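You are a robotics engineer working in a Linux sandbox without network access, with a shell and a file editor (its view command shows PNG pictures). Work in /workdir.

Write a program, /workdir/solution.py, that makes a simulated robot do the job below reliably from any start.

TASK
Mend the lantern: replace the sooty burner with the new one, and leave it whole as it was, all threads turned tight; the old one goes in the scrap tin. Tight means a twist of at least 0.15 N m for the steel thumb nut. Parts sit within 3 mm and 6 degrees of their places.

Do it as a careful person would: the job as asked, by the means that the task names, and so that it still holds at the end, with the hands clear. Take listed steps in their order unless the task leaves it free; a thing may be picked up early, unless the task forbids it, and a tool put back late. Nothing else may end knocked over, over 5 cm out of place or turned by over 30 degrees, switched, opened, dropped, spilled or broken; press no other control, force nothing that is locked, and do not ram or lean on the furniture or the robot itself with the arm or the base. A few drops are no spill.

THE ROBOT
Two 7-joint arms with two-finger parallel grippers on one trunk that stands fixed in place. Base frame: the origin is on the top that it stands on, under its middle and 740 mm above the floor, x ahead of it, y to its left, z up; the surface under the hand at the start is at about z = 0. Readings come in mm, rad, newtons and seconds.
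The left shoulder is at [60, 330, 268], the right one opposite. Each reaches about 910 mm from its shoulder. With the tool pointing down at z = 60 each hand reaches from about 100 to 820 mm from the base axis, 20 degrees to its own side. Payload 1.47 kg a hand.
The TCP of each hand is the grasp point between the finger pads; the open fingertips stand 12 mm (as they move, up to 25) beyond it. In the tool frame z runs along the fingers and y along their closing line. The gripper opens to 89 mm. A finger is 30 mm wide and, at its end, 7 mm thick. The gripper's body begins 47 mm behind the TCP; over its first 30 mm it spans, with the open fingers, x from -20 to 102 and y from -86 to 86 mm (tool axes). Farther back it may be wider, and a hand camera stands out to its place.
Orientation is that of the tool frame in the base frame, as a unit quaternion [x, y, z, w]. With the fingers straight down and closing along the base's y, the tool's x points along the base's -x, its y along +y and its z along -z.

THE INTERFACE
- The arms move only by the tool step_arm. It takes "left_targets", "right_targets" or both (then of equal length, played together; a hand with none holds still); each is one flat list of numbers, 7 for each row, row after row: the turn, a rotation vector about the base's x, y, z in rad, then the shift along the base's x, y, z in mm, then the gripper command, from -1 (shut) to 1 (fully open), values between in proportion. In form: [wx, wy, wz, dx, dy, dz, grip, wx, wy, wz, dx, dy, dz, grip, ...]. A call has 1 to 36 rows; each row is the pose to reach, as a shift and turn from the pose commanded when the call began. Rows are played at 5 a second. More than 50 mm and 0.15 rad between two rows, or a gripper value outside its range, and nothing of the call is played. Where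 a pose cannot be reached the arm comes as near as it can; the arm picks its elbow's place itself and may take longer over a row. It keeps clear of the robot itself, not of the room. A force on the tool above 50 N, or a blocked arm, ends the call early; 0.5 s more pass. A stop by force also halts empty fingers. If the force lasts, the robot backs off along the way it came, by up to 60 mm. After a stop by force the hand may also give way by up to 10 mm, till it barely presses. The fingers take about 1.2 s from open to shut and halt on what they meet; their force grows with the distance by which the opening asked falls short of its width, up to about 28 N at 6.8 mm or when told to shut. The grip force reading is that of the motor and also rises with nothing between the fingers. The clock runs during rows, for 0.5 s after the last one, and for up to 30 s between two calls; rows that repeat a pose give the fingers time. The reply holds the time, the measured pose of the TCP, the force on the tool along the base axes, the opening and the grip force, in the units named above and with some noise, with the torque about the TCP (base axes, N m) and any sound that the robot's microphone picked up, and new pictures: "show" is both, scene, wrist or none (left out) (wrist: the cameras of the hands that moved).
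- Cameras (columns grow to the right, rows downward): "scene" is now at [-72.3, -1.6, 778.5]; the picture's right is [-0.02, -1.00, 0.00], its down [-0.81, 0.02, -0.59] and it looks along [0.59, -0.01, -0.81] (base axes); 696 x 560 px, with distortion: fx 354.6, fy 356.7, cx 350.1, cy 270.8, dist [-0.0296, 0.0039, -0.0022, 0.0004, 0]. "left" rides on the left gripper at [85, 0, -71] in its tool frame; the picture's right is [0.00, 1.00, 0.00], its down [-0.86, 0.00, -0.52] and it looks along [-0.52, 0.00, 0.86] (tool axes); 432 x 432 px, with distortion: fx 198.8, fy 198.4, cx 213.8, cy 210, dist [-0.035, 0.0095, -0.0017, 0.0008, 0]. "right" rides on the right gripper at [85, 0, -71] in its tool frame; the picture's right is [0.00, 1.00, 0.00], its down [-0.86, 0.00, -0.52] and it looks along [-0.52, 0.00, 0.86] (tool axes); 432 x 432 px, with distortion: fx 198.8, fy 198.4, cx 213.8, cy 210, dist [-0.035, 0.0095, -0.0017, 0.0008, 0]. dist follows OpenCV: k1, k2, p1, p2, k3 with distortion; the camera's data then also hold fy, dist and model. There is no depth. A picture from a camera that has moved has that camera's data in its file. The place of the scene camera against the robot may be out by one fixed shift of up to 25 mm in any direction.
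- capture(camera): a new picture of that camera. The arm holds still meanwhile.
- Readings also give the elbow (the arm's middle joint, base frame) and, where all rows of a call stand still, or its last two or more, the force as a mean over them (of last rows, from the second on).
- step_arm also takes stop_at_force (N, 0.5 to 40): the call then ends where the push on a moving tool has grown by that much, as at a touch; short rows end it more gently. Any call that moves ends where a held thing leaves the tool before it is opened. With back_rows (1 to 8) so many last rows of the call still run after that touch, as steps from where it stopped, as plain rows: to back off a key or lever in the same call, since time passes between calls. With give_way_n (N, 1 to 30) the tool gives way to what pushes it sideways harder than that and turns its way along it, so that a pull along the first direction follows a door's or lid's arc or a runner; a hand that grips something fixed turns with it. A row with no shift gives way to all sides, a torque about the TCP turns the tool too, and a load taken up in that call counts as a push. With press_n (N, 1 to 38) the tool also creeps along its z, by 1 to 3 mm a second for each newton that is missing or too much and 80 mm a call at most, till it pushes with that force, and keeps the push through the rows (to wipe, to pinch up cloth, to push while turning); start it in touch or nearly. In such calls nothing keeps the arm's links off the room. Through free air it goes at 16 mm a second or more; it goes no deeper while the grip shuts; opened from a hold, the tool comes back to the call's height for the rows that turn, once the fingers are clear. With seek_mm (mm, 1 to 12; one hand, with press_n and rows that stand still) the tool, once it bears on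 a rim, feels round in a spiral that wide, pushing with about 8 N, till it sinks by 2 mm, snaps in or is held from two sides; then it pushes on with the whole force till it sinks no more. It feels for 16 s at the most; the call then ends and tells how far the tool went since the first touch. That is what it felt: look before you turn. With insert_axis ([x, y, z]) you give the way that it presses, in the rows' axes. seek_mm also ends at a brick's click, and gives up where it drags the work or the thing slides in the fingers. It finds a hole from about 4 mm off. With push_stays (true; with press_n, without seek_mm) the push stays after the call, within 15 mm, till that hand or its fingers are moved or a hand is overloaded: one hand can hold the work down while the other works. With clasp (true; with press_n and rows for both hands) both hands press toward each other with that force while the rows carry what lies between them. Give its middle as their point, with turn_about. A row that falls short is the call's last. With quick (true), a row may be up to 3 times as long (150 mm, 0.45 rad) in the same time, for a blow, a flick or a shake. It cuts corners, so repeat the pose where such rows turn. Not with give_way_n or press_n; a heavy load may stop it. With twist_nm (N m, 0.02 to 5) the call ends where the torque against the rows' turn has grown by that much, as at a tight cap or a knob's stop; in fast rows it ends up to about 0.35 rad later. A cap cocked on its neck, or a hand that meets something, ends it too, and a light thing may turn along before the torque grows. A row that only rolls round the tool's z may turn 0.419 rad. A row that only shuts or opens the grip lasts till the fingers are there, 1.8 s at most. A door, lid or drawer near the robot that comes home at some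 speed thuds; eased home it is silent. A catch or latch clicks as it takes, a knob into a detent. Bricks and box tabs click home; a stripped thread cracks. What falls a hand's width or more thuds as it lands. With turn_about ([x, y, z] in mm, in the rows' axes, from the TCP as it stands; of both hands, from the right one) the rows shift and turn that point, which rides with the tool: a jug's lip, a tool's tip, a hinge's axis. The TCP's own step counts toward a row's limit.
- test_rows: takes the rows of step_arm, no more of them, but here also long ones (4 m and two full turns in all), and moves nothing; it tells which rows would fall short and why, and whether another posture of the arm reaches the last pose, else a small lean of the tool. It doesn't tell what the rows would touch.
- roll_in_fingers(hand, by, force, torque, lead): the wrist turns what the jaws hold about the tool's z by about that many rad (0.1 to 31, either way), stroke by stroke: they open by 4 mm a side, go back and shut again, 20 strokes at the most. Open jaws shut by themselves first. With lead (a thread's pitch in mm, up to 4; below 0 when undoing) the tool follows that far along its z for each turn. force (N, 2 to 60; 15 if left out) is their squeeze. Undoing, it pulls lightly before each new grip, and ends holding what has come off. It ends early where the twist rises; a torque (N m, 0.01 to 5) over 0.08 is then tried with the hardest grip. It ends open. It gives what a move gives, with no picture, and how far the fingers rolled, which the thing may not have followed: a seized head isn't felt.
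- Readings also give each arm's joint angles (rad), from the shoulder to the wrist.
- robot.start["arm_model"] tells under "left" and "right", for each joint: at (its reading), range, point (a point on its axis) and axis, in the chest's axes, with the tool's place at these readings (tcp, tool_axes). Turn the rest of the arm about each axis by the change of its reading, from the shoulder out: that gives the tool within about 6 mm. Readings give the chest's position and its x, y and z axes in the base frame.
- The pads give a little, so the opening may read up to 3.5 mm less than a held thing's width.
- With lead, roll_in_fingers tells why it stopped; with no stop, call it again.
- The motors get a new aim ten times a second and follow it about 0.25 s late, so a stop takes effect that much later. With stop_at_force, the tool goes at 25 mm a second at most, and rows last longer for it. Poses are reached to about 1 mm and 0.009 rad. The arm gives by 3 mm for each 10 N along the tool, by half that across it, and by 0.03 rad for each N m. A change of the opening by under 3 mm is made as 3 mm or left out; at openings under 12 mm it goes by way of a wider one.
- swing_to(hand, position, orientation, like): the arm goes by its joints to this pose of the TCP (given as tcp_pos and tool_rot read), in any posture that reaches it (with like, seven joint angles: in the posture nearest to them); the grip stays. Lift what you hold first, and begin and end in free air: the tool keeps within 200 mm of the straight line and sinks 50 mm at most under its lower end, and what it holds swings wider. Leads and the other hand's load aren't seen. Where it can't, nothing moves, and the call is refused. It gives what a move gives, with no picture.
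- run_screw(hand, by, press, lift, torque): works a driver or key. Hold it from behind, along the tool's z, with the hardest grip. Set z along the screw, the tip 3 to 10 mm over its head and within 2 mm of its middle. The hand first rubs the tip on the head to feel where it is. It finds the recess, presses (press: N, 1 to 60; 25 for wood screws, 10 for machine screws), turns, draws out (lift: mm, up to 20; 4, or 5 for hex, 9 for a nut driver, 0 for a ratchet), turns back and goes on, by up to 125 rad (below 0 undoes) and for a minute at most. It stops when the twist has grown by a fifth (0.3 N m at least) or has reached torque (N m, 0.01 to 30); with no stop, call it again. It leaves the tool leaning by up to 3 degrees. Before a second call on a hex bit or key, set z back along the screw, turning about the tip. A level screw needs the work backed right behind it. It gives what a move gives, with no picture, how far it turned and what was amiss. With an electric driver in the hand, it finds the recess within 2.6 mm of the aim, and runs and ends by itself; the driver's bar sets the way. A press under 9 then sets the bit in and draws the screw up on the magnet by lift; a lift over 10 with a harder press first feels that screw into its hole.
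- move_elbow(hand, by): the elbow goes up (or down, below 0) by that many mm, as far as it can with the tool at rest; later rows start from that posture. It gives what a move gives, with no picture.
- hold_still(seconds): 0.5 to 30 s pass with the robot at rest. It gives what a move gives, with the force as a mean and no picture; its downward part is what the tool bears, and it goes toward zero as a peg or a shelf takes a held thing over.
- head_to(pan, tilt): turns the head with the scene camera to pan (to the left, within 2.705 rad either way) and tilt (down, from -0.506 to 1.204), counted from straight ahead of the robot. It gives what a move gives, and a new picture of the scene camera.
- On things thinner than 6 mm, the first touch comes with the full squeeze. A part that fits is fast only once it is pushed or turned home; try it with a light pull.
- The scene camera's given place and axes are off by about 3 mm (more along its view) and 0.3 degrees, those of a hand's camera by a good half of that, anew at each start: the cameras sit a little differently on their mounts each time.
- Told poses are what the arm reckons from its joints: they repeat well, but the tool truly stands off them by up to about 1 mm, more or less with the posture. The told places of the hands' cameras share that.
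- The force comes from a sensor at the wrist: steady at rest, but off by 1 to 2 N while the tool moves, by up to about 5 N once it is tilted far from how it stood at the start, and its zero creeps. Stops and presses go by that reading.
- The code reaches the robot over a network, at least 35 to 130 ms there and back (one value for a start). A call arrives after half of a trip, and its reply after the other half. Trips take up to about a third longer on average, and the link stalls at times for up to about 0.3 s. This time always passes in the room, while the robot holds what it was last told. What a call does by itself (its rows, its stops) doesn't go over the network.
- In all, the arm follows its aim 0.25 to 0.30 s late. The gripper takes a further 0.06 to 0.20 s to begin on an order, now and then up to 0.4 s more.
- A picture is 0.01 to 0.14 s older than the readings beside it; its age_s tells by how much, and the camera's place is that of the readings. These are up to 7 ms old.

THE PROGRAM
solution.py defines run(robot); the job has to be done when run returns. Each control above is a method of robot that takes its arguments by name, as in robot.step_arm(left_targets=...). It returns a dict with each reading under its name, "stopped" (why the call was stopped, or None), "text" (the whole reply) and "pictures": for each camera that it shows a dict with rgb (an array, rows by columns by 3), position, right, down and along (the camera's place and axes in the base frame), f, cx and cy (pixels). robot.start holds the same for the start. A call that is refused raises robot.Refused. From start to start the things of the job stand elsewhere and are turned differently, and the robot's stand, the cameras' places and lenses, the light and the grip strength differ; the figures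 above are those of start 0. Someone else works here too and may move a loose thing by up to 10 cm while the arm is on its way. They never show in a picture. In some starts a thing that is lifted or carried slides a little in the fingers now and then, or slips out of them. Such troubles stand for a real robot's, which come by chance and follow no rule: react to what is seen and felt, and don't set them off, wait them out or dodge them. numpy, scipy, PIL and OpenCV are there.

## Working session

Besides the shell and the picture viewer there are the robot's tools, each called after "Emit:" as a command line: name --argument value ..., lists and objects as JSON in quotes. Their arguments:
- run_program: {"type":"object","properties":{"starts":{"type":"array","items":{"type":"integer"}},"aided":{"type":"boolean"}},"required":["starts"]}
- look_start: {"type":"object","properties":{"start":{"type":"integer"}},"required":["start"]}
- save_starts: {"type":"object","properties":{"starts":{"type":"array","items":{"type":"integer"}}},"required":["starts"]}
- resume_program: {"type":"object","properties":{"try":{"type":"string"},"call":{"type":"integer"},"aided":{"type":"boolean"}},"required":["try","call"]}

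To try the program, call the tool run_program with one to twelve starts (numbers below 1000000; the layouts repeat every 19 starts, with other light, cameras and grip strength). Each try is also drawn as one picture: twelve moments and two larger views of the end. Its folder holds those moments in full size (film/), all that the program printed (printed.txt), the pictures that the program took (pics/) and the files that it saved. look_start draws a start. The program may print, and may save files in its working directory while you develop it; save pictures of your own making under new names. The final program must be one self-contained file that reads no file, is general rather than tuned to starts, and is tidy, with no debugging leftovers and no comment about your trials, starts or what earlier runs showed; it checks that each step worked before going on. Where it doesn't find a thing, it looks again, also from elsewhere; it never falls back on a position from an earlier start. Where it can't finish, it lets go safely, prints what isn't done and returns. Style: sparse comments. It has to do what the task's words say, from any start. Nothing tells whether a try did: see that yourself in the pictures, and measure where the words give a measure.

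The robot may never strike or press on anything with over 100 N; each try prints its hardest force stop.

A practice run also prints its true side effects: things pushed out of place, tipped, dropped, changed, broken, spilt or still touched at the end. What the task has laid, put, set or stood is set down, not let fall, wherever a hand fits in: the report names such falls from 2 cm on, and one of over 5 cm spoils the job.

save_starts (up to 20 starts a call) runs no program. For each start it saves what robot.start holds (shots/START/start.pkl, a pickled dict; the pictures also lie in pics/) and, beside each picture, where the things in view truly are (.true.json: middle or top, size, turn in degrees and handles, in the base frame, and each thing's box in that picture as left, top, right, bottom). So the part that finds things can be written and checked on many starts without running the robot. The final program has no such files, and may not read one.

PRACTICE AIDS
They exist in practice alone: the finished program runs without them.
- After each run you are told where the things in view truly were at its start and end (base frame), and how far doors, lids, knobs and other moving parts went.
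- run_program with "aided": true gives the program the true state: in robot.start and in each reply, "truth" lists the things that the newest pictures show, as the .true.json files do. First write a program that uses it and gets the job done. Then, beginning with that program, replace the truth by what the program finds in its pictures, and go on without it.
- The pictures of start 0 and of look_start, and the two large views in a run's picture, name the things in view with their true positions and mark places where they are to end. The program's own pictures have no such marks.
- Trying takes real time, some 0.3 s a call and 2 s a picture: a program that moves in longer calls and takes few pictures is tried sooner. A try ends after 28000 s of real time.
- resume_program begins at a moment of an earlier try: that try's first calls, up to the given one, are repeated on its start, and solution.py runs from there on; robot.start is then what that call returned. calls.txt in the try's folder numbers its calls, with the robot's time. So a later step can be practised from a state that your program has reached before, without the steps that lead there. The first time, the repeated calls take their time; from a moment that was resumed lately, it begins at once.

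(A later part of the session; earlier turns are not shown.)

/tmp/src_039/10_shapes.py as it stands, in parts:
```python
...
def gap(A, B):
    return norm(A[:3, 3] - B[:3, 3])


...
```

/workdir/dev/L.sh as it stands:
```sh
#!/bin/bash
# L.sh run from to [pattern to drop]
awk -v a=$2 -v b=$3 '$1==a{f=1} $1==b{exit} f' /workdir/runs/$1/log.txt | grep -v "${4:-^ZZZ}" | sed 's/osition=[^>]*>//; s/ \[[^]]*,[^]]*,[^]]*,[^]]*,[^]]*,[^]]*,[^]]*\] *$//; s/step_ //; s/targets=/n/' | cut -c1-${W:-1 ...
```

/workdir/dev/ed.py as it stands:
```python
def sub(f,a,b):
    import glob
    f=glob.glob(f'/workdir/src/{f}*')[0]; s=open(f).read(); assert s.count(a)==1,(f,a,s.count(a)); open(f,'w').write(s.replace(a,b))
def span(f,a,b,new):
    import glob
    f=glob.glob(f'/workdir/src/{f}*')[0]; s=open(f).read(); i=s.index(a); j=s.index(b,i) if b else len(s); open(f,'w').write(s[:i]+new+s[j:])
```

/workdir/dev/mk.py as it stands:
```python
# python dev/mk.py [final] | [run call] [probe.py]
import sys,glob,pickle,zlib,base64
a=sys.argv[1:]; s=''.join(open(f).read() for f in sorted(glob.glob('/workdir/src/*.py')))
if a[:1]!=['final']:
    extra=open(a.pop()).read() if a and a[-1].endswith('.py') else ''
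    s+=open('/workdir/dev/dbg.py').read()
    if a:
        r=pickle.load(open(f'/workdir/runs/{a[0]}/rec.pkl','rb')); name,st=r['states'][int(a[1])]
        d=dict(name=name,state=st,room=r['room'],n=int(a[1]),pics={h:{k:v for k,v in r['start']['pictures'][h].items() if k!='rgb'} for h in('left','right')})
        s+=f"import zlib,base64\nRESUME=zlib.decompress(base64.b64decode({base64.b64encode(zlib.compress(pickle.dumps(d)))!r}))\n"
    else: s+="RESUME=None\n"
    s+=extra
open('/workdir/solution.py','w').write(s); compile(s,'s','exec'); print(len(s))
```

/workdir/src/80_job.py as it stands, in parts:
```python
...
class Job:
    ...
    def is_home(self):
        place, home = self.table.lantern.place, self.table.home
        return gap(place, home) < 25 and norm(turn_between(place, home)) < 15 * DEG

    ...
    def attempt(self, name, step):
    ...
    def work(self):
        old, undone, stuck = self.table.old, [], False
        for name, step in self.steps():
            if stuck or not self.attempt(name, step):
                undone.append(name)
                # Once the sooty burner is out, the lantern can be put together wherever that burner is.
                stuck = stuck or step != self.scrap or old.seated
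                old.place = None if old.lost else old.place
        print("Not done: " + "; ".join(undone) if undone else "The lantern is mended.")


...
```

View /workdir/runs/040_start418/film.png

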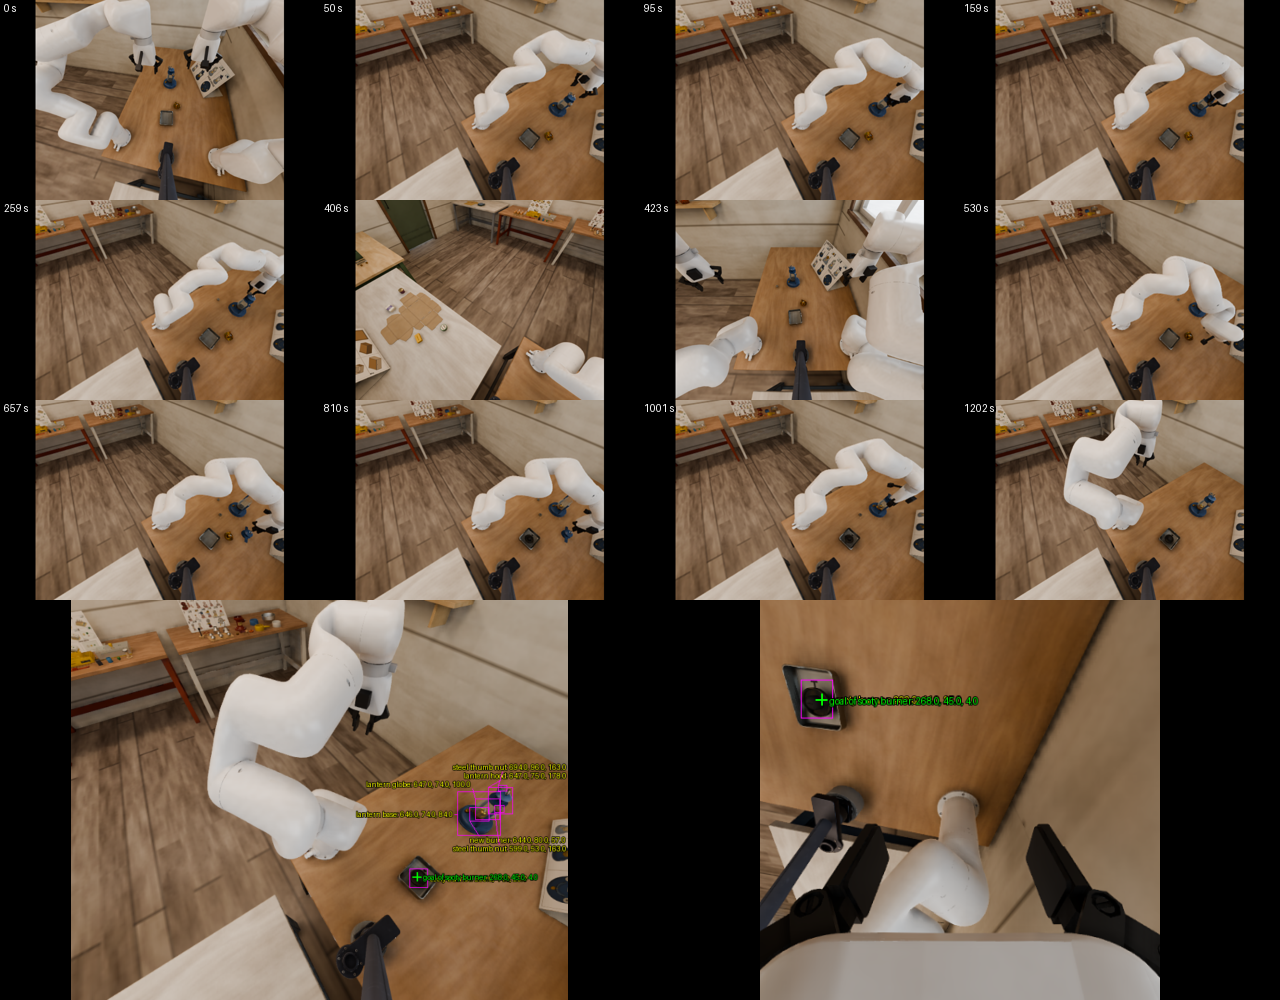

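```bash
cd /workdir/dev; cat > e41.py <<'E'
from ed import *
sub('80',"        return gap(place, home) < 25 and","        return home is None or gap(place, home) < 25 and")
sub('80','''            if stuck or not self.attempt(name, step):
''','''            harmless = step == self.handler.clear_the_view or step == self.put_back and self.is_home()
            if stuck and not harmless or not self.attempt(name, step):
''')
E
python e41.py
(timeout 500 python fake.py 0 5 2>&1 | tail -6 | cut -c1-200) & (timeout 500 python fake.py 11 15 2>&1 | tail -6 | cut -c1-200); wait; python mk.py
```

```text
11 lan:r fir:r sec:r hoo:r glo:r soo:r new:r glo:r hoo:r fir:r sec:r lan:r The lantern is mended.
    calls 477 swings 80 pics 47 t 796 cpu 47 [-19.   3.   5.]
15 fir:r sec:l hoo:r glo:r soo:r new:r glo:r hoo:r fir:r sec:l The lantern is mended.
    calls 428 swings 58 pics 46 t 712 cpu 16 [ -2.   4. -12.]
0 <<genexpr>/clear [-0.2 -0.3  0.4  1.8] r 63 63 98> fir:l sec:l hoo:l glo:l soo:l new:l glo:l hoo:l fir:l sec:l The lantern is mended.
    calls 416 swings 50 pics 43 t 693 cpu 35 [-12.   4. -11.]
5 lan:r fir:r sec:r hoo:r glo:r soo:r new:r glo:r hoo:r fir:r sec:r lan:r The lantern is mended.
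    calls 447 swings 50 pics 47 t 746 cpu 36 [-8. -0.  1.]
111549
```

Emit:
run_program --starts '[427,428,429,430,431,432,433,434,435,436,437,438]'

```text
start 427: the program ran to its end; ended at 1024 s after 552 calls; force stops 0; side effects: none; picture: runs/041_start427/film.png
truly, at the start (base frame, mm): lantern base middle [250.0, 345.0, 84.0], turned -43.0 degrees; new burner middle [232.0, 142.0, 21.0], turned 87.0 degrees; lantern globe middle [250.0, 345.0, 100.0], turned -43.0 degrees; lantern hood middle [250.0, 345.0, 178.0], turned -43.0 degrees; steel thumb nut middle [212.0, 381.0, 163.0], turned -43.0 degrees; steel thumb nut middle [288.0, 310.0, 163.0], turned -43.0 degrees; sooty burner middle [245.0, 341.0, 57.0], turned -43.0 degrees; lan scrap top [157.0, -8.0, 4.0], turned -147.0 degrees; lantern leaflet middle [552.0, 357.0, 133.0], turned -94.0 degrees
truly, at the end (base frame, mm): lantern base middle [250.0, 346.0, 84.0], turned -43.0 degrees; new burner middle [247.0, 342.0, 57.0], turned -43.0 degrees; lantern globe middle [251.0, 346.0, 100.0], turned -44.0 degrees; lantern hood middle [251.0, 347.0, 178.0], turned -43.0 degrees; steel thumb nut middle [213.0, 382.0, 163.0], turned -34.0 degrees; steel thumb nut middle [288.0, 310.0, 163.0], turned -34.0 degrees; sooty burner middle [159.0, -8.0, 25.0], turned 34.0 degrees; lan scrap top [157.0, -8.0, 4.0], turned -147.0 degrees; lantern leaflet middle [552.0, 357.0, 133.0], turned -94.0 degrees
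[552] The lantern is mended.

start 428: the program ran to its end; ended at 920 s after 506 calls; force stops 0; side effects: none; picture: runs/041_start428/film.png
truly, at the start (base frame, mm): lantern base middle [356.0, 72.0, 84.0], turned -168.0 degrees; new burner middle [215.0, 160.0, 21.0], turned 82.0 degrees; lantern globe middle [356.0, 72.0, 100.0], turned -168.0 degrees; lantern hood middle [356.0, 72.0, 178.0], turned -168.0 degrees; steel thumb nut middle [407.0, 83.0, 163.0], turned -168.0 degrees; steel thumb nut middle [305.0, 62.0, 163.0], turned -168.0 degrees; sooty burner middle [355.0, 78.0, 57.0], turned -168.0 degrees; lan scrap top [169.0, -47.0, 4.0], turned -113.0 degrees; scrap tin middle [169.0, -47.0, 14.0], turned -113.0 degrees
truly, at the end (base frame, mm): lantern base middle [359.0, 75.0, 84.0], turned -172.0 degrees; new burner middle [359.0, 81.0, 57.0], turned -171.0 degrees; lantern globe middle [360.0, 75.0, 100.0], turned -172.0 degrees; lantern hood middle [360.0, 76.0, 178.0], turned -172.0 degrees; steel thumb nut middle [410.0, 83.0, 163.0], turned -161.0 degrees; steel thumb nut middle [307.0, 67.0, 163.0], turned -162.0 degrees; sooty burner middle [170.0, -46.0, 25.0], turned 156.0 degrees; lan scrap top [169.0, -47.0, 4.0], turned -113.0 degrees; lantern leaflet middle [745.0, 191.0, 133.0], turned -129.0 degrees
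[506] The lantern is mended.

start 429: the program ran to its end; ended at 1517 s after 860 calls; force stops 0; side effects: none; picture: runs/041_start429/film.png
truly, at the start (base frame, mm): lantern base middle [194.0, -78.0, 84.0], turned 58.0 degrees; new burner middle [-88.0, -97.0, 21.0], turned -164.0 degrees; lantern globe middle [194.0, -78.0, 100.0], turned 58.0 degrees; lantern hood middle [194.0, -78.0, 178.0], turned 58.0 degrees; steel thumb nut middle [167.0, -122.0, 163.0], turned 58.0 degrees; steel thumb nut middle [222.0, -34.0, 163.0], turned 58.0 degrees; sooty burner middle [200.0, -81.0, 57.0], turned 58.0 degrees; lan scrap top [89.0, 82.0, 4.0], turned 124.0 degrees; scrap tin middle [89.0, 82.0, 14.0], turned 124.0 degrees
truly, at the end (base frame, mm): lantern base middle [193.0, -78.0, 84.0], turned 58.0 degrees; new burner middle [198.0, -80.0, 57.0], turned 58.0 degrees; lantern globe middle [193.0, -78.0, 100.0], turned -62.0 degrees; lantern hood middle [193.0, -79.0, 178.0], turned 58.0 degrees; steel thumb nut middle [165.0, -122.0, 163.0], turned 70.0 degrees; steel thumb nut middle [220.0, -34.0, 163.0], turned 116.0 degrees; sooty burner middle [87.0, 82.0, 25.0], turned 169.0 degrees; lan scrap top [89.0, 82.0, 4.0], turned 124.0 degrees
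[135] While trying to take off the first thumb nut: the first thumb nut slipped out of the fingers
[280] While trying to take off the globe: the globe slipped out of the fingers
[860] The lantern is mended.

start 430: the program ran to its end; ended at 1140 s after 645 calls; force stops 0; side effects: none; picture: runs/041_start430/film.png
truly, at the start (base frame, mm): lantern base middle [291.0, 74.0, 84.0], turned -139.0 degrees; new burner middle [140.0, 188.0, 21.0], turned -114.0 degrees; lantern globe middle [291.0, 74.0, 100.0], turned -139.0 degrees; lantern hood middle [291.0, 74.0, 178.0], turned -139.0 degrees; steel thumb nut middle [330.0, 108.0, 163.0], turned -139.0 degrees; steel thumb nut middle [252.0, 40.0, 163.0], turned -139.0 degrees; sooty burner middle [287.0, 79.0, 57.0], turned -139.0 degrees; lan scrap top [95.0, -116.0, 4.0], turned -170.0 degrees; lantern leaflet middle [599.0, 292.0, 133.0], turned -145.0 degrees
truly, at the end (base frame, mm): lantern base middle [288.0, 74.0, 84.0], turned -138.0 degrees; new burner middle [284.0, 79.0, 57.0], turned -138.0 degrees; lantern globe middle [288.0, 74.0, 100.0], turned -138.0 degrees; lantern hood middle [289.0, 75.0, 178.0], turned -138.0 degrees; steel thumb nut middle [327.0, 109.0, 163.0], turned -130.0 degrees; steel thumb nut middle [249.0, 40.0, 163.0], turned -128.0 degrees; sooty burner middle [96.0, -114.0, 25.0], turned -171.0 degrees; lan scrap top [95.0, -116.0, 4.0], turned -170.0 degrees; lantern leaflet middle [599.0, 292.0, 133.0], turned -145.0 degrees
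[411] While trying to fit the first thumb nut: there is no free way for the left arm
[645] The lantern is mended.

start 431: the program ran to its end; ended at 989 s after 544 calls; force stops 0; side effects: none; picture: runs/041_start431/film.png
truly, at the start (base frame, mm): lantern base middle [110.0, 185.0, 84.0], turned -88.0 degrees; new burner middle [199.0, 44.0, 21.0], turned -164.0 degrees; lantern globe middle [110.0, 185.0, 100.0], turned -88.0 degrees; lantern hood middle [110.0, 185.0, 178.0], turned -88.0 degrees; steel thumb nut middle [109.0, 237.0, 163.0], turned -88.0 degrees; steel thumb nut middle [112.0, 133.0, 163.0], turned -88.0 degrees; sooty burner middle [104.0, 185.0, 57.0], turned -88.0 degrees; lan scrap top [377.0, -139.0, 4.0], turned -53.0 degrees; lantern leaflet middle [467.0, 521.0, 133.0], turned -80.0 degrees
truly, at the end (base frame, mm): lantern base middle [112.0, 184.0, 84.0], turned -88.0 degrees; new burner middle [106.0, 185.0, 57.0], turned -89.0 degrees; lantern globe middle [113.0, 186.0, 100.0], turned -88.0 degrees; lantern hood middle [112.0, 185.0, 178.0], turned -89.0 degrees; steel thumb nut middle [110.0, 236.0, 163.0], turned 60.0 degrees; steel thumb nut middle [113.0, 132.0, 163.0], turned -75.0 degrees; sooty burner middle [377.0, -137.0, 25.0], turned -144.0 degrees; lan scrap top [377.0, -139.0, 4.0], turned -53.0 degrees; lantern leaflet middle [467.0, 521.0, 133.0], turned -80.0 degrees; scrap tin middle [377.0, -139.0, 14.0], turned -53.0 degrees
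[544] The lantern is mended.

start 432: the program ran to its end; ended at 973 s after 546 calls; force stops 0; side effects: none; picture: runs/041_start432/film.png
truly, at the start (base frame, mm): lantern base middle [600.0, -11.0, 84.0], turned -166.0 degrees; new burner middle [401.0, 50.0, 21.0], turned 64.0 degrees; lantern globe middle [600.0, -11.0, 100.0], turned -166.0 degrees; lantern hood middle [600.0, -11.0, 178.0], turned -166.0 degrees; steel thumb nut middle [650.0, 2.0, 163.0], turned -166.0 degrees; steel thumb nut middle [550.0, -24.0, 163.0], turned -166.0 degrees; sooty burner middle [599.0, -5.0, 57.0], turned -166.0 degrees; lan scrap top [392.0, -108.0, 4.0], turned -177.0 degrees; scrap tin middle [392.0, -108.0, 14.0], turned -177.0 degrees
truly, at the end (base frame, mm): lantern base middle [601.0, -13.0, 84.0], turned -166.0 degrees; new burner middle [600.0, -8.0, 57.0], turned -167.0 degrees; lantern globe middle [601.0, -14.0, 100.0], turned -173.0 degrees; lantern hood middle [601.0, -13.0, 178.0], turned -166.0 degrees; steel thumb nut middle [651.0, 0.0, 163.0], turned -109.0 degrees; steel thumb nut middle [551.0, -26.0, 163.0], turned -154.0 degrees; sooty burner middle [392.0, -107.0, 25.0], turned 137.0 degrees; lan scrap top [392.0, -108.0, 4.0], turned -177.0 degrees; scrap tin middle [392.0, -108.0, 14.0], turned -177.0 degrees
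[546] The lantern is mended.

start 433: the program ran to its end; ended at 1133 s after 605 calls; force stops 0; side effects: none; picture: runs/041_start433/film.png
truly, at the start (base frame, mm): lantern base middle [345.0, -16.0, 84.0], turned 65.0 degrees; new burner middle [100.0, -71.0, 21.0], turned -100.0 degrees; lantern globe middle [345.0, -16.0, 100.0], turned 65.0 degrees; lantern hood middle [345.0, -16.0, 178.0], turned 65.0 degrees; steel thumb nut middle [323.0, -63.0, 163.0], turned 65.0 degrees; steel thumb nut middle [367.0, 32.0, 163.0], turned 65.0 degrees; sooty burner middle [350.0, -18.0, 57.0], turned 65.0 degrees; lan scrap top [160.0, 56.0, 4.0], turned 125.0 degrees; lantern leaflet middle [336.0, -479.0, 133.0], turned 115.0 degrees
truly, at the end (base frame, mm): lantern base middle [343.0, -13.0, 84.0], turned 62.0 degrees; new burner middle [348.0, -16.0, 57.0], turned 61.0 degrees; lantern globe middle [344.0, -13.0, 100.0], turned 62.0 degrees; lantern hood middle [343.0, -14.0, 178.0], turned 62.0 degrees; steel thumb nut middle [318.0, -59.0, 163.0], turned 76.0 degrees; steel thumb nut middle [367.0, 33.0, 163.0], turned 74.0 degrees; sooty burner middle [162.0, 56.0, 25.0], turned 123.0 degrees; lan scrap top [160.0, 56.0, 4.0], turned 125.0 degrees; lantern leaflet middle [336.0, -479.0, 133.0], turned 115.0 degrees; scrap tin middle [160.0, 56.0, 14.0], turned 125.0 degrees
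[217] While trying to take off the hood: there is no free way for the left arm
[324] While trying to fit the hood: the hood is not where it was
[605] The lantern is mended.

start 434: the program ran to its end; ended at 996 s after 530 calls; force stops 0; side effects: none; picture: runs/041_start434/film.png
truly, at the start (base frame, mm): lantern base middle [595.0, 88.0, 84.0], turned 173.0 degrees; new burner middle [389.0, 55.0, 21.0], turned -162.0 degrees; lantern globe middle [595.0, 88.0, 100.0], turned 173.0 degrees; lantern hood middle [595.0, 88.0, 178.0], turned 173.0 degrees; steel thumb nut middle [647.0, 82.0, 163.0], turned 173.0 degrees; steel thumb nut middle [543.0, 94.0, 163.0], turned 173.0 degrees; sooty burner middle [596.0, 94.0, 57.0], turned 173.0 degrees; lan scrap top [359.0, -103.0, 4.0], turned -172.0 degrees; scrap tin middle [359.0, -103.0, 14.0], turned -172.0 degrees
truly, at the end (base frame, mm): lantern base middle [593.0, 87.0, 84.0], turned 170.0 degrees; new burner middle [594.0, 92.0, 57.0], turned 169.0 degrees; lantern globe middle [592.0, 86.0, 100.0], turned 168.0 degrees; lantern hood middle [593.0, 86.0, 178.0], turned 170.0 degrees; steel thumb nut middle [644.0, 77.0, 163.0], turned 179.0 degrees; steel thumb nut middle [542.0, 96.0, 163.0], turned 179.0 degrees; sooty burner middle [359.0, -103.0, 25.0], turned 142.0 degrees; lan scrap top [359.0, -103.0, 4.0], turned -172.0 degrees; scrap tin middle [359.0, -103.0, 14.0], turned -172.0 degrees
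[254] While trying to put the sooty burner in the scrap tin: the sooty burner slipped out of the fingers
[530] The lantern is mended.

start 435: the program ran to its end; ended at 1034 s after 550 calls; force stops 0; side effects: none; picture: runs/041_start435/film.png
truly, at the start (base frame, mm): lantern base middle [506.0, -82.0, 84.0], turned 179.0 degrees; new burner middle [489.0, 98.0, 21.0], turned -136.0 degrees; lantern globe middle [506.0, -82.0, 100.0], turned 179.0 degrees; lantern hood middle [506.0, -82.0, 178.0], turned 179.0 degrees; steel thumb nut middle [558.0, -83.0, 163.0], turned 179.0 degrees; steel thumb nut middle [454.0, -81.0, 163.0], turned 179.0 degrees; sooty burner middle [506.0, -75.0, 57.0], turned 179.0 degrees; lan scrap top [300.0, 37.0, 4.0], turned -158.0 degrees; scrap tin middle [300.0, 37.0, 14.0], turned -158.0 degrees
truly, at the end (base frame, mm): lantern base middle [506.0, -83.0, 84.0], turned 178.0 degrees; new burner middle [506.0, -77.0, 57.0], turned 177.0 degrees; lantern globe middle [506.0, -83.0, 100.0], turned 178.0 degrees; lantern hood middle [506.0, -83.0, 178.0], turned 178.0 degrees; steel thumb nut middle [558.0, -84.0, 163.0], turned -125.0 degrees; steel thumb nut middle [454.0, -81.0, 163.0], turned -168.0 degrees; sooty burner middle [301.0, 37.0, 25.0], turned 112.0 degrees; lan scrap top [300.0, 37.0, 4.0], turned -158.0 degrees
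[550] The lantern is mended.

start 436: the program ran to its end; ended at 1000 s after 560 calls; force stops 0; side effects: none; picture: runs/041_start436/film.png
truly, at the start (base frame, mm): lantern base middle [234.0, 222.0, 84.0], turned -56.0 degrees; new burner middle [219.0, -9.0, 21.0], turned -150.0 degrees; lantern globe middle [234.0, 222.0, 100.0], turned -56.0 degrees; lantern hood middle [234.0, 222.0, 178.0], turned -56.0 degrees; steel thumb nut middle [205.0, 265.0, 163.0], turned -56.0 degrees; steel thumb nut middle [264.0, 179.0, 163.0], turned -56.0 degrees; sooty burner middle [229.0, 218.0, 57.0], turned -56.0 degrees; lan scrap top [335.0, -222.0, 4.0], turned -101.0 degrees; lantern leaflet middle [561.0, 251.0, 133.0], turned -102.0 degrees; scrap tin middle [335.0, -222.0, 14.0], turned -101.0 degrees
truly, at the end (base frame, mm): lantern base middle [235.0, 222.0, 84.0], turned -56.0 degrees; new burner middle [229.0, 218.0, 57.0], turned -56.0 degrees; lantern globe middle [234.0, 221.0, 100.0], turned -55.0 degrees; lantern hood middle [234.0, 222.0, 178.0], turned -56.0 degrees; steel thumb nut middle [205.0, 265.0, 163.0], turned 0.0 degrees; steel thumb nut middle [264.0, 179.0, 163.0], turned 16.0 degrees; sooty burner middle [335.0, -220.0, 25.0], turned 78.0 degrees; lan scrap top [335.0, -222.0, 4.0], turned -101.0 degrees; lantern leaflet middle [561.0, 251.0, 133.0], turned -102.0 degrees; scrap tin middle [335.0, -222.0, 14.0], turned -101.0 degrees
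[560] The lantern is mended.

start 437: the program ran to its end; ended at 942 s after 504 calls; force stops 0; side effects: none; picture: runs/041_start437/film.png
truly, at the start (base frame, mm): lantern base middle [647.0, 75.0, 84.0], turned -151.0 degrees; new burner middle [400.0, -20.0, 21.0], turned 110.0 degrees; lantern globe middle [647.0, 75.0, 100.0], turned -151.0 degrees; lantern hood middle [647.0, 75.0, 178.0], turned -151.0 degrees; steel thumb nut middle [693.0, 100.0, 163.0], turned -151.0 degrees; steel thumb nut middle [602.0, 50.0, 163.0], turned -151.0 degrees; sooty burner middle [644.0, 81.0, 57.0], turned -151.0 degrees; lan scrap top [268.0, 45.0, 4.0], turned -172.0 degrees; scrap tin middle [268.0, 45.0, 14.0], turned -172.0 degrees
truly, at the end (base frame, mm): lantern base middle [647.0, 76.0, 84.0], turned -152.0 degrees; new burner middle [645.0, 81.0, 57.0], turned -153.0 degrees; lantern globe middle [649.0, 76.0, 100.0], turned -149.0 degrees; lantern hood middle [648.0, 76.0, 178.0], turned -152.0 degrees; steel thumb nut middle [693.0, 101.0, 163.0], turned -141.0 degrees; steel thumb nut middle [601.0, 52.0, 163.0], turned -73.0 degrees; sooty burner middle [270.0, 45.0, 25.0], turned 97.0 degrees; lan scrap top [268.0, 45.0, 4.0], turned -172.0 degrees
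[504] The lantern is mended.

start 438: the program ran to its end; ended at 1021 s after 540 calls; force stops 0; side effects: none; picture: runs/041_start438/film.png
truly, at the start (base frame, mm): lantern base middle [330.0, 72.0, 84.0], turned -134.0 degrees; new burner middle [128.0, 25.0, 21.0], turned -80.0 degrees; lantern globe middle [330.0, 72.0, 100.0], turned -134.0 degrees; lantern hood middle [330.0, 72.0, 178.0], turned -134.0 degrees; steel thumb nut middle [366.0, 110.0, 163.0], turned -134.0 degrees; steel thumb nut middle [294.0, 35.0, 163.0], turned -134.0 degrees; sooty burner middle [325.0, 77.0, 57.0], turned -134.0 degrees; lan scrap top [66.0, -136.0, 4.0], turned -148.0 degrees; lantern leaflet middle [608.0, 4.0, 133.0], turned -138.0 degrees
truly, at the end (base frame, mm): lantern base middle [327.0, 71.0, 84.0], turned -135.0 degrees; new burner middle [323.0, 75.0, 57.0], turned -133.0 degrees; lantern globe middle [328.0, 70.0, 100.0], turned -135.0 degrees; lantern hood middle [328.0, 71.0, 178.0], turned -134.0 degrees; steel thumb nut middle [364.0, 108.0, 163.0], turned -124.0 degrees; steel thumb nut middle [291.0, 34.0, 163.0], turned -124.0 degrees; sooty burner middle [68.0, -136.0, 25.0], turned 77.0 degrees; lan scrap top [66.0, -136.0, 4.0], turned -148.0 degrees; lantern leaflet middle [608.0, 4.0, 133.0], turned -138.0 degrees
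[540] The lantern is mended.
```

```bash
cd /workdir/dev; for d in ../runs/041_*; do echo -n "${d##*_}: "; grep -h "WRENCH.* -1 " $d/log.txt | awk '{printf "%.2f ", $NF}'; echo; done; grep -h ">>" ../runs/041_*/log.txt | cut -c1-150 | sort | uniq -c | sort -rn | head; bash L.sh 041_start429 274 300 | cut -c1-200; grep -n "FALLEN\|INSEAT\|RESCUE\|STEP" ../runs/041_start429/log.txt | cut -c1-190; grep "GRIP globe" -B1 ../runs/041_start429/log.txt | cut -c1-150
```

```text
start427: 0.24 0.24 
start428: 0.21 0.20 
start429: 0.20 0.25 
start430: 0.23 0.22 
start431: 0.20 0.22 
start432: 0.20 0.20 
start433: 0.20 0.23 
start434: 0.23 0.25 
start435: 0.20 0.24 
start436: 0.24 0.02 0.23 
start437: 0.23 0.23 
start438: 0.24 0.21 
      1    >> heard: thud
274 531.4 l n1 -> [307.1, 56.6, 211.8] y-91.1 F [-0.6, 0.0, -0.5] T 0.01 w 64.0  
275 534.4 l n12 t_force=4 -> [307.0, 56.8, 155.9] y-91.1 F [-0.6, 0.0, -0.6] T 0.01 w 64.0  
276 536.3 l n1 -> [307.0, 56.7, 156.1] y-91.1 F [-0.6, -0.1, -0.3] T 0.01 w 50.0  
277 538.2 l n6 t_force=4 -> [307.4, 56.9, 167.0] y-91.1 F [-0.2, -0.3, -1.8] T 0.0 w 50.0  
278 539.8 l n5 -> [307.0, 57.3, 187.0] y-91.1 F [-0.3, -0.4, -1.7] T 0.01 w 50.0  
279 541.0 l n3 -> [307.4, 57.2, 202.4] y-91.1 F [-0.3, -0.6, -1.7] T 0.01 w 50.0  
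280 542.6 l n8 -> [368.9, 20.1, 202.1] y-91.1 F [-0.4, 0.0, -0.5] T 0.01 w 28.0  stopped in row 6 (left hand): the held thing left the tool; the commanded pose is now the
PRINT While trying to take off the globe: the globe slipped out of the fingers
281 544.1 swing l like=[0.78, -0.2, 0.0, 2.08, 0.0, 1.27, -0.27]  [358.6, 37.8, 290.6] y-59.8 F [-0.4, -0.3, -0.8] T 0.01 w 0.0
282 544.9 l n1 -> [358.6, 37.7, 290.4] y-59.8 F [-0.4, -0.2, -0.8] T 0.01 w 0.0  
283 546.9 l n1 -> [358.7, 37.7, 290.2] y-59.8 F [-0.4, -0.4, -0.7] T 0.01 w 88.8  
284 capture {'camera': 'left'}
  FIND globe False (368.7 20.1 96.0 y58.7 t0.3)  
285 549.7 swing l like=[0.74, -0.12, 0.0, 1.99, 0.0, 1.27, -1.87]  [386.1, 29.9, 289.7] y-149.9 F [-0.3, -0.4, -0.3] T 0.0 w 88.8
286 550.5 l n1 -> [385.7, 30.3, 289.8] y-149.7 F [-0.2, -0.5, -0.3] T 0.0 w 88.8  
287 capture {'camera': 'left'}
  FIND globe False (368.7 20.1 96.0 y58.7 t0.3)  
288 555.1 swing l like=[0.83, -0.15, 0.0, 2.03, 0.0, 1.27, 1.36]  [351.1, 9.7, 290.1] y29.9 F [-0.2, -0.2, -0.3] T 0.01 w 88.8
289 555.9 l n1 -> [351.2, 9.7, 290.1] y29.8 F [-0.3, -0.3, -0.3] T 0.01 w 88.8  
290 capture {'camera': 'left'}
  FIND globe False (368.7 20.1 96.0 y58.7 t0.3)  
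291 557.5 swing l like=[0.93, 0.13, 0.0, 2.09, 0.0, 0.92, 0.93]  [350.1, -59.6, 157.6] y-0.1 F [-0.4, -0.5, -0.6] T 0.01 w 88.8
292 558.3 l n1 -> [350.0, -59.8, 157.8] y-0.1 F [-0.4, -0.3, -0.7] T 0.01 w 88.8  
293 capture {'camera': 'left'}
294 561.4 swing l like=[0.64, 0.13, 0.0, 2.09, 0.0, 0.92, -0.93]  [449.8, 40.0, 157.9] y-90.2 F [-0.5, -0.9, -0.5] T 0.01 w 88.8
295 562.2 l n1 -> [449.9, 40.1, 157.8] y-90.1 F [-0.4, -0.9, -0.4] T 0.01 w 88.8  
296 capture {'camera': 'left'}
  FALLEN globe False (368.7 20.1 96.0 y58.7 t0.3) 2 [0.05, 0.11, 0.1, 0.13, 0.12] 
297 564.5 swing l like=[0.49, 0.26, 0.0, 1.92, 0.0, 0.96, -1.08]  [525.5, 79.7, 157.9] y-90.2 F [-0.3, -0.3, -0.2] T 0.02 w 88.8
298 565.3 l n1 -> [525.0, 79.6, 157.9] y-90.2 F [-0.5, -0.7, -0.5] T 0.01 w 88.8  
299 capture {'camera': 'left'}
1:STEP find the lantern, the new burner and the scrap tin call 0 t 0 cpu 1
36:STEP bring the lantern within easy reach call 30 t 78.4 cpu 29
58:STEP take off the first thumb nut call 49 t 112.4 cpu 35
165:  INSEAT first thumb nut False (324.7 42.1 276.5 y48.6 t0.2) q0.32[0.5, -0.3, 0.0] q0.23[-0.8, 0.1, 0.0] q0.29[0.4, 0.3, 0.0] q0.26[-0.2, -0.3, 0.0] q0.25[0.0, 0.3, -0.0] q0.32[0.6, -0.0
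186:  FALLEN first thumb nut True (368.9 -2.4 15.3 y0.0 t178.2) 2 [0.73, 0.44, 0.41, 0.4, 0.45, 0.78] 
187:STEP take off the second thumb nut call 162 t 327.4 cpu 41
280:STEP take off the hood call 247 t 494.5 cpu 42
306:STEP take off the globe call 268 t 523.1 cpu 44
341:  FALLEN globe False (368.7 20.1 96.0 y58.7 t0.3) 2 [0.05, 0.11, 0.1, 0.13, 0.12] 
357:  FALLEN globe True (501.1 95.6 47.7 y25.6 t103.5) 4 [0.25, 0.79, 0.24, 0.39, 0.28] 
358:STEP put the sooty burner in the scrap tin call 311 t 585.6 cpu 50
389:STEP fit the new burner call 336 t 633.4 cpu 52
390:  RESCUE new burner (-87.6 -102.3 0.0 y-163.1 t0.0) ('left', '(-84.9 -105.5 26.6 y-50.3 t160.0)', '(313.0 -117.0 26.6 y45.0 t160.0)', '(310.0 -120.0 0.0 y-67.8 t0.0)', [0.96, 0.45, 0.0, 
450:STEP fit the globe call 385 t 712.6 cpu 58
451:  RESCUE globe (501.1 95.6 47.7 y25.6 t103.5) None
486:  FALLEN globe True (463.4 105.2 42.5 y65.3 t97.8) 4 [0.23, 0.76, 0.34, 0.4, 0.29] 
487:  RESCUE globe (463.4 105.2 42.5 y65.3 t97.8) ('left', '(554.3 63.5 39.6 y155.3 t180.0)', '(485.0 155.1 40.1 y-90.0 t180.0)', '(485.0 55.0 43.1 y-180.0 t97.8)', [0.39, 0.29, 0.0, 2.28, 0
532:  FALLEN globe True (484.6 53.2 42.6 y178.7 t98.0) 4 [0.18, 0.24, 0.68, 0.75, 0.4] 
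533:  RESCUE globe (484.6 53.2 42.6 y178.7 t98.0) ('left', '(486.8 156.9 38.6 y88.8 t160.0)', '(570.5 39.5 109.1 y-45.0 t120.0)', '(555.0 55.0 7.7 y45.3 t18.0)', [0.3, 0.58, 0.0, 2.34, -0.57
574:  FALLEN globe True (554.1 51.6 0.0 y0.0 t0.0) 2 [0.68, 0.34, 0.3, 0.21, 0.28] 
605:STEP fit the hood call 516 t 902.9 cpu 71
637:STEP fit the first thumb nut call 540 t 937.2 cpu 73
638:  RESCUE first thumb nut (368.9 -2.4 15.3 y0.0 t178.2) ('left', '(376.0 -7.0 30.1 y-33.8 t160.0)', '(510.7 45.9 25.8 y45.0 t120.0)', '(520.0 55.0 14.8 y119.1 t101.6)', [0.92, 0.72, 0.0, 
686:  FALLEN first thumb nut True (517.1 54.6 12.3 y135.8 t90.3) 3 [0.38, 0.47, 0.69, 0.42, 0.47, 0.41] 
687:  RESCUE first thumb nut (517.1 54.6 12.3 y135.8 t90.3) ('left', '(528.1 65.9 30.1 y45.8 t160.0)', '(450.0 250.2 25.5 y90.0 t120.0)', '(450.0 265.0 6.9 y179.7 t10.3)', [0.62, 0.62, 0.0, 
727:  FALLEN first thumb nut True (449.8 264.9 0.0 y-0.0 t0.0) 2 [0.89, 0.42, 0.38, 0.37, 0.43, 0.52] 
870:STEP fit the second thumb nut call 741 t 1296.3 cpu 111
980:STEP stand the lantern where it stood call 838 t 1485.2 cpu 113
1002:STEP move the hands clear call 857 t 1512.0 cpu 115
428 capture {'camera': 'left'}
  GRIP globe (483.1 54.4 78.3 y179.7 t97.4) q0.61[0.4, 0.6, 0.0] q0.58[0.3, 0.6, -0.4] 
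--
471 capture {'camera': 'left'}
  GRIP globe (555.6 54.0 43.4 y45.2 t17.8) q0.63[-0.6, -0.1, 0.0] q0.64[-0.2, -0.0, -0.2] 
--
506 capture {'camera': 'left'}
  GRIP globe (387.6 4.7 95.6 y58.8 t0.1) q0.59[-1.3, 0.4, -0.0] q0.60[0.3, 0.5, -1.2] 
--
510 capture {'camera': 'left'}
  GRIP globe (307.9 55.6 61.4 y58.8 t0.1) q0.46[0.2, 0.2, -0.0] q0.45[0.1, 0.2, 0.1] 
```

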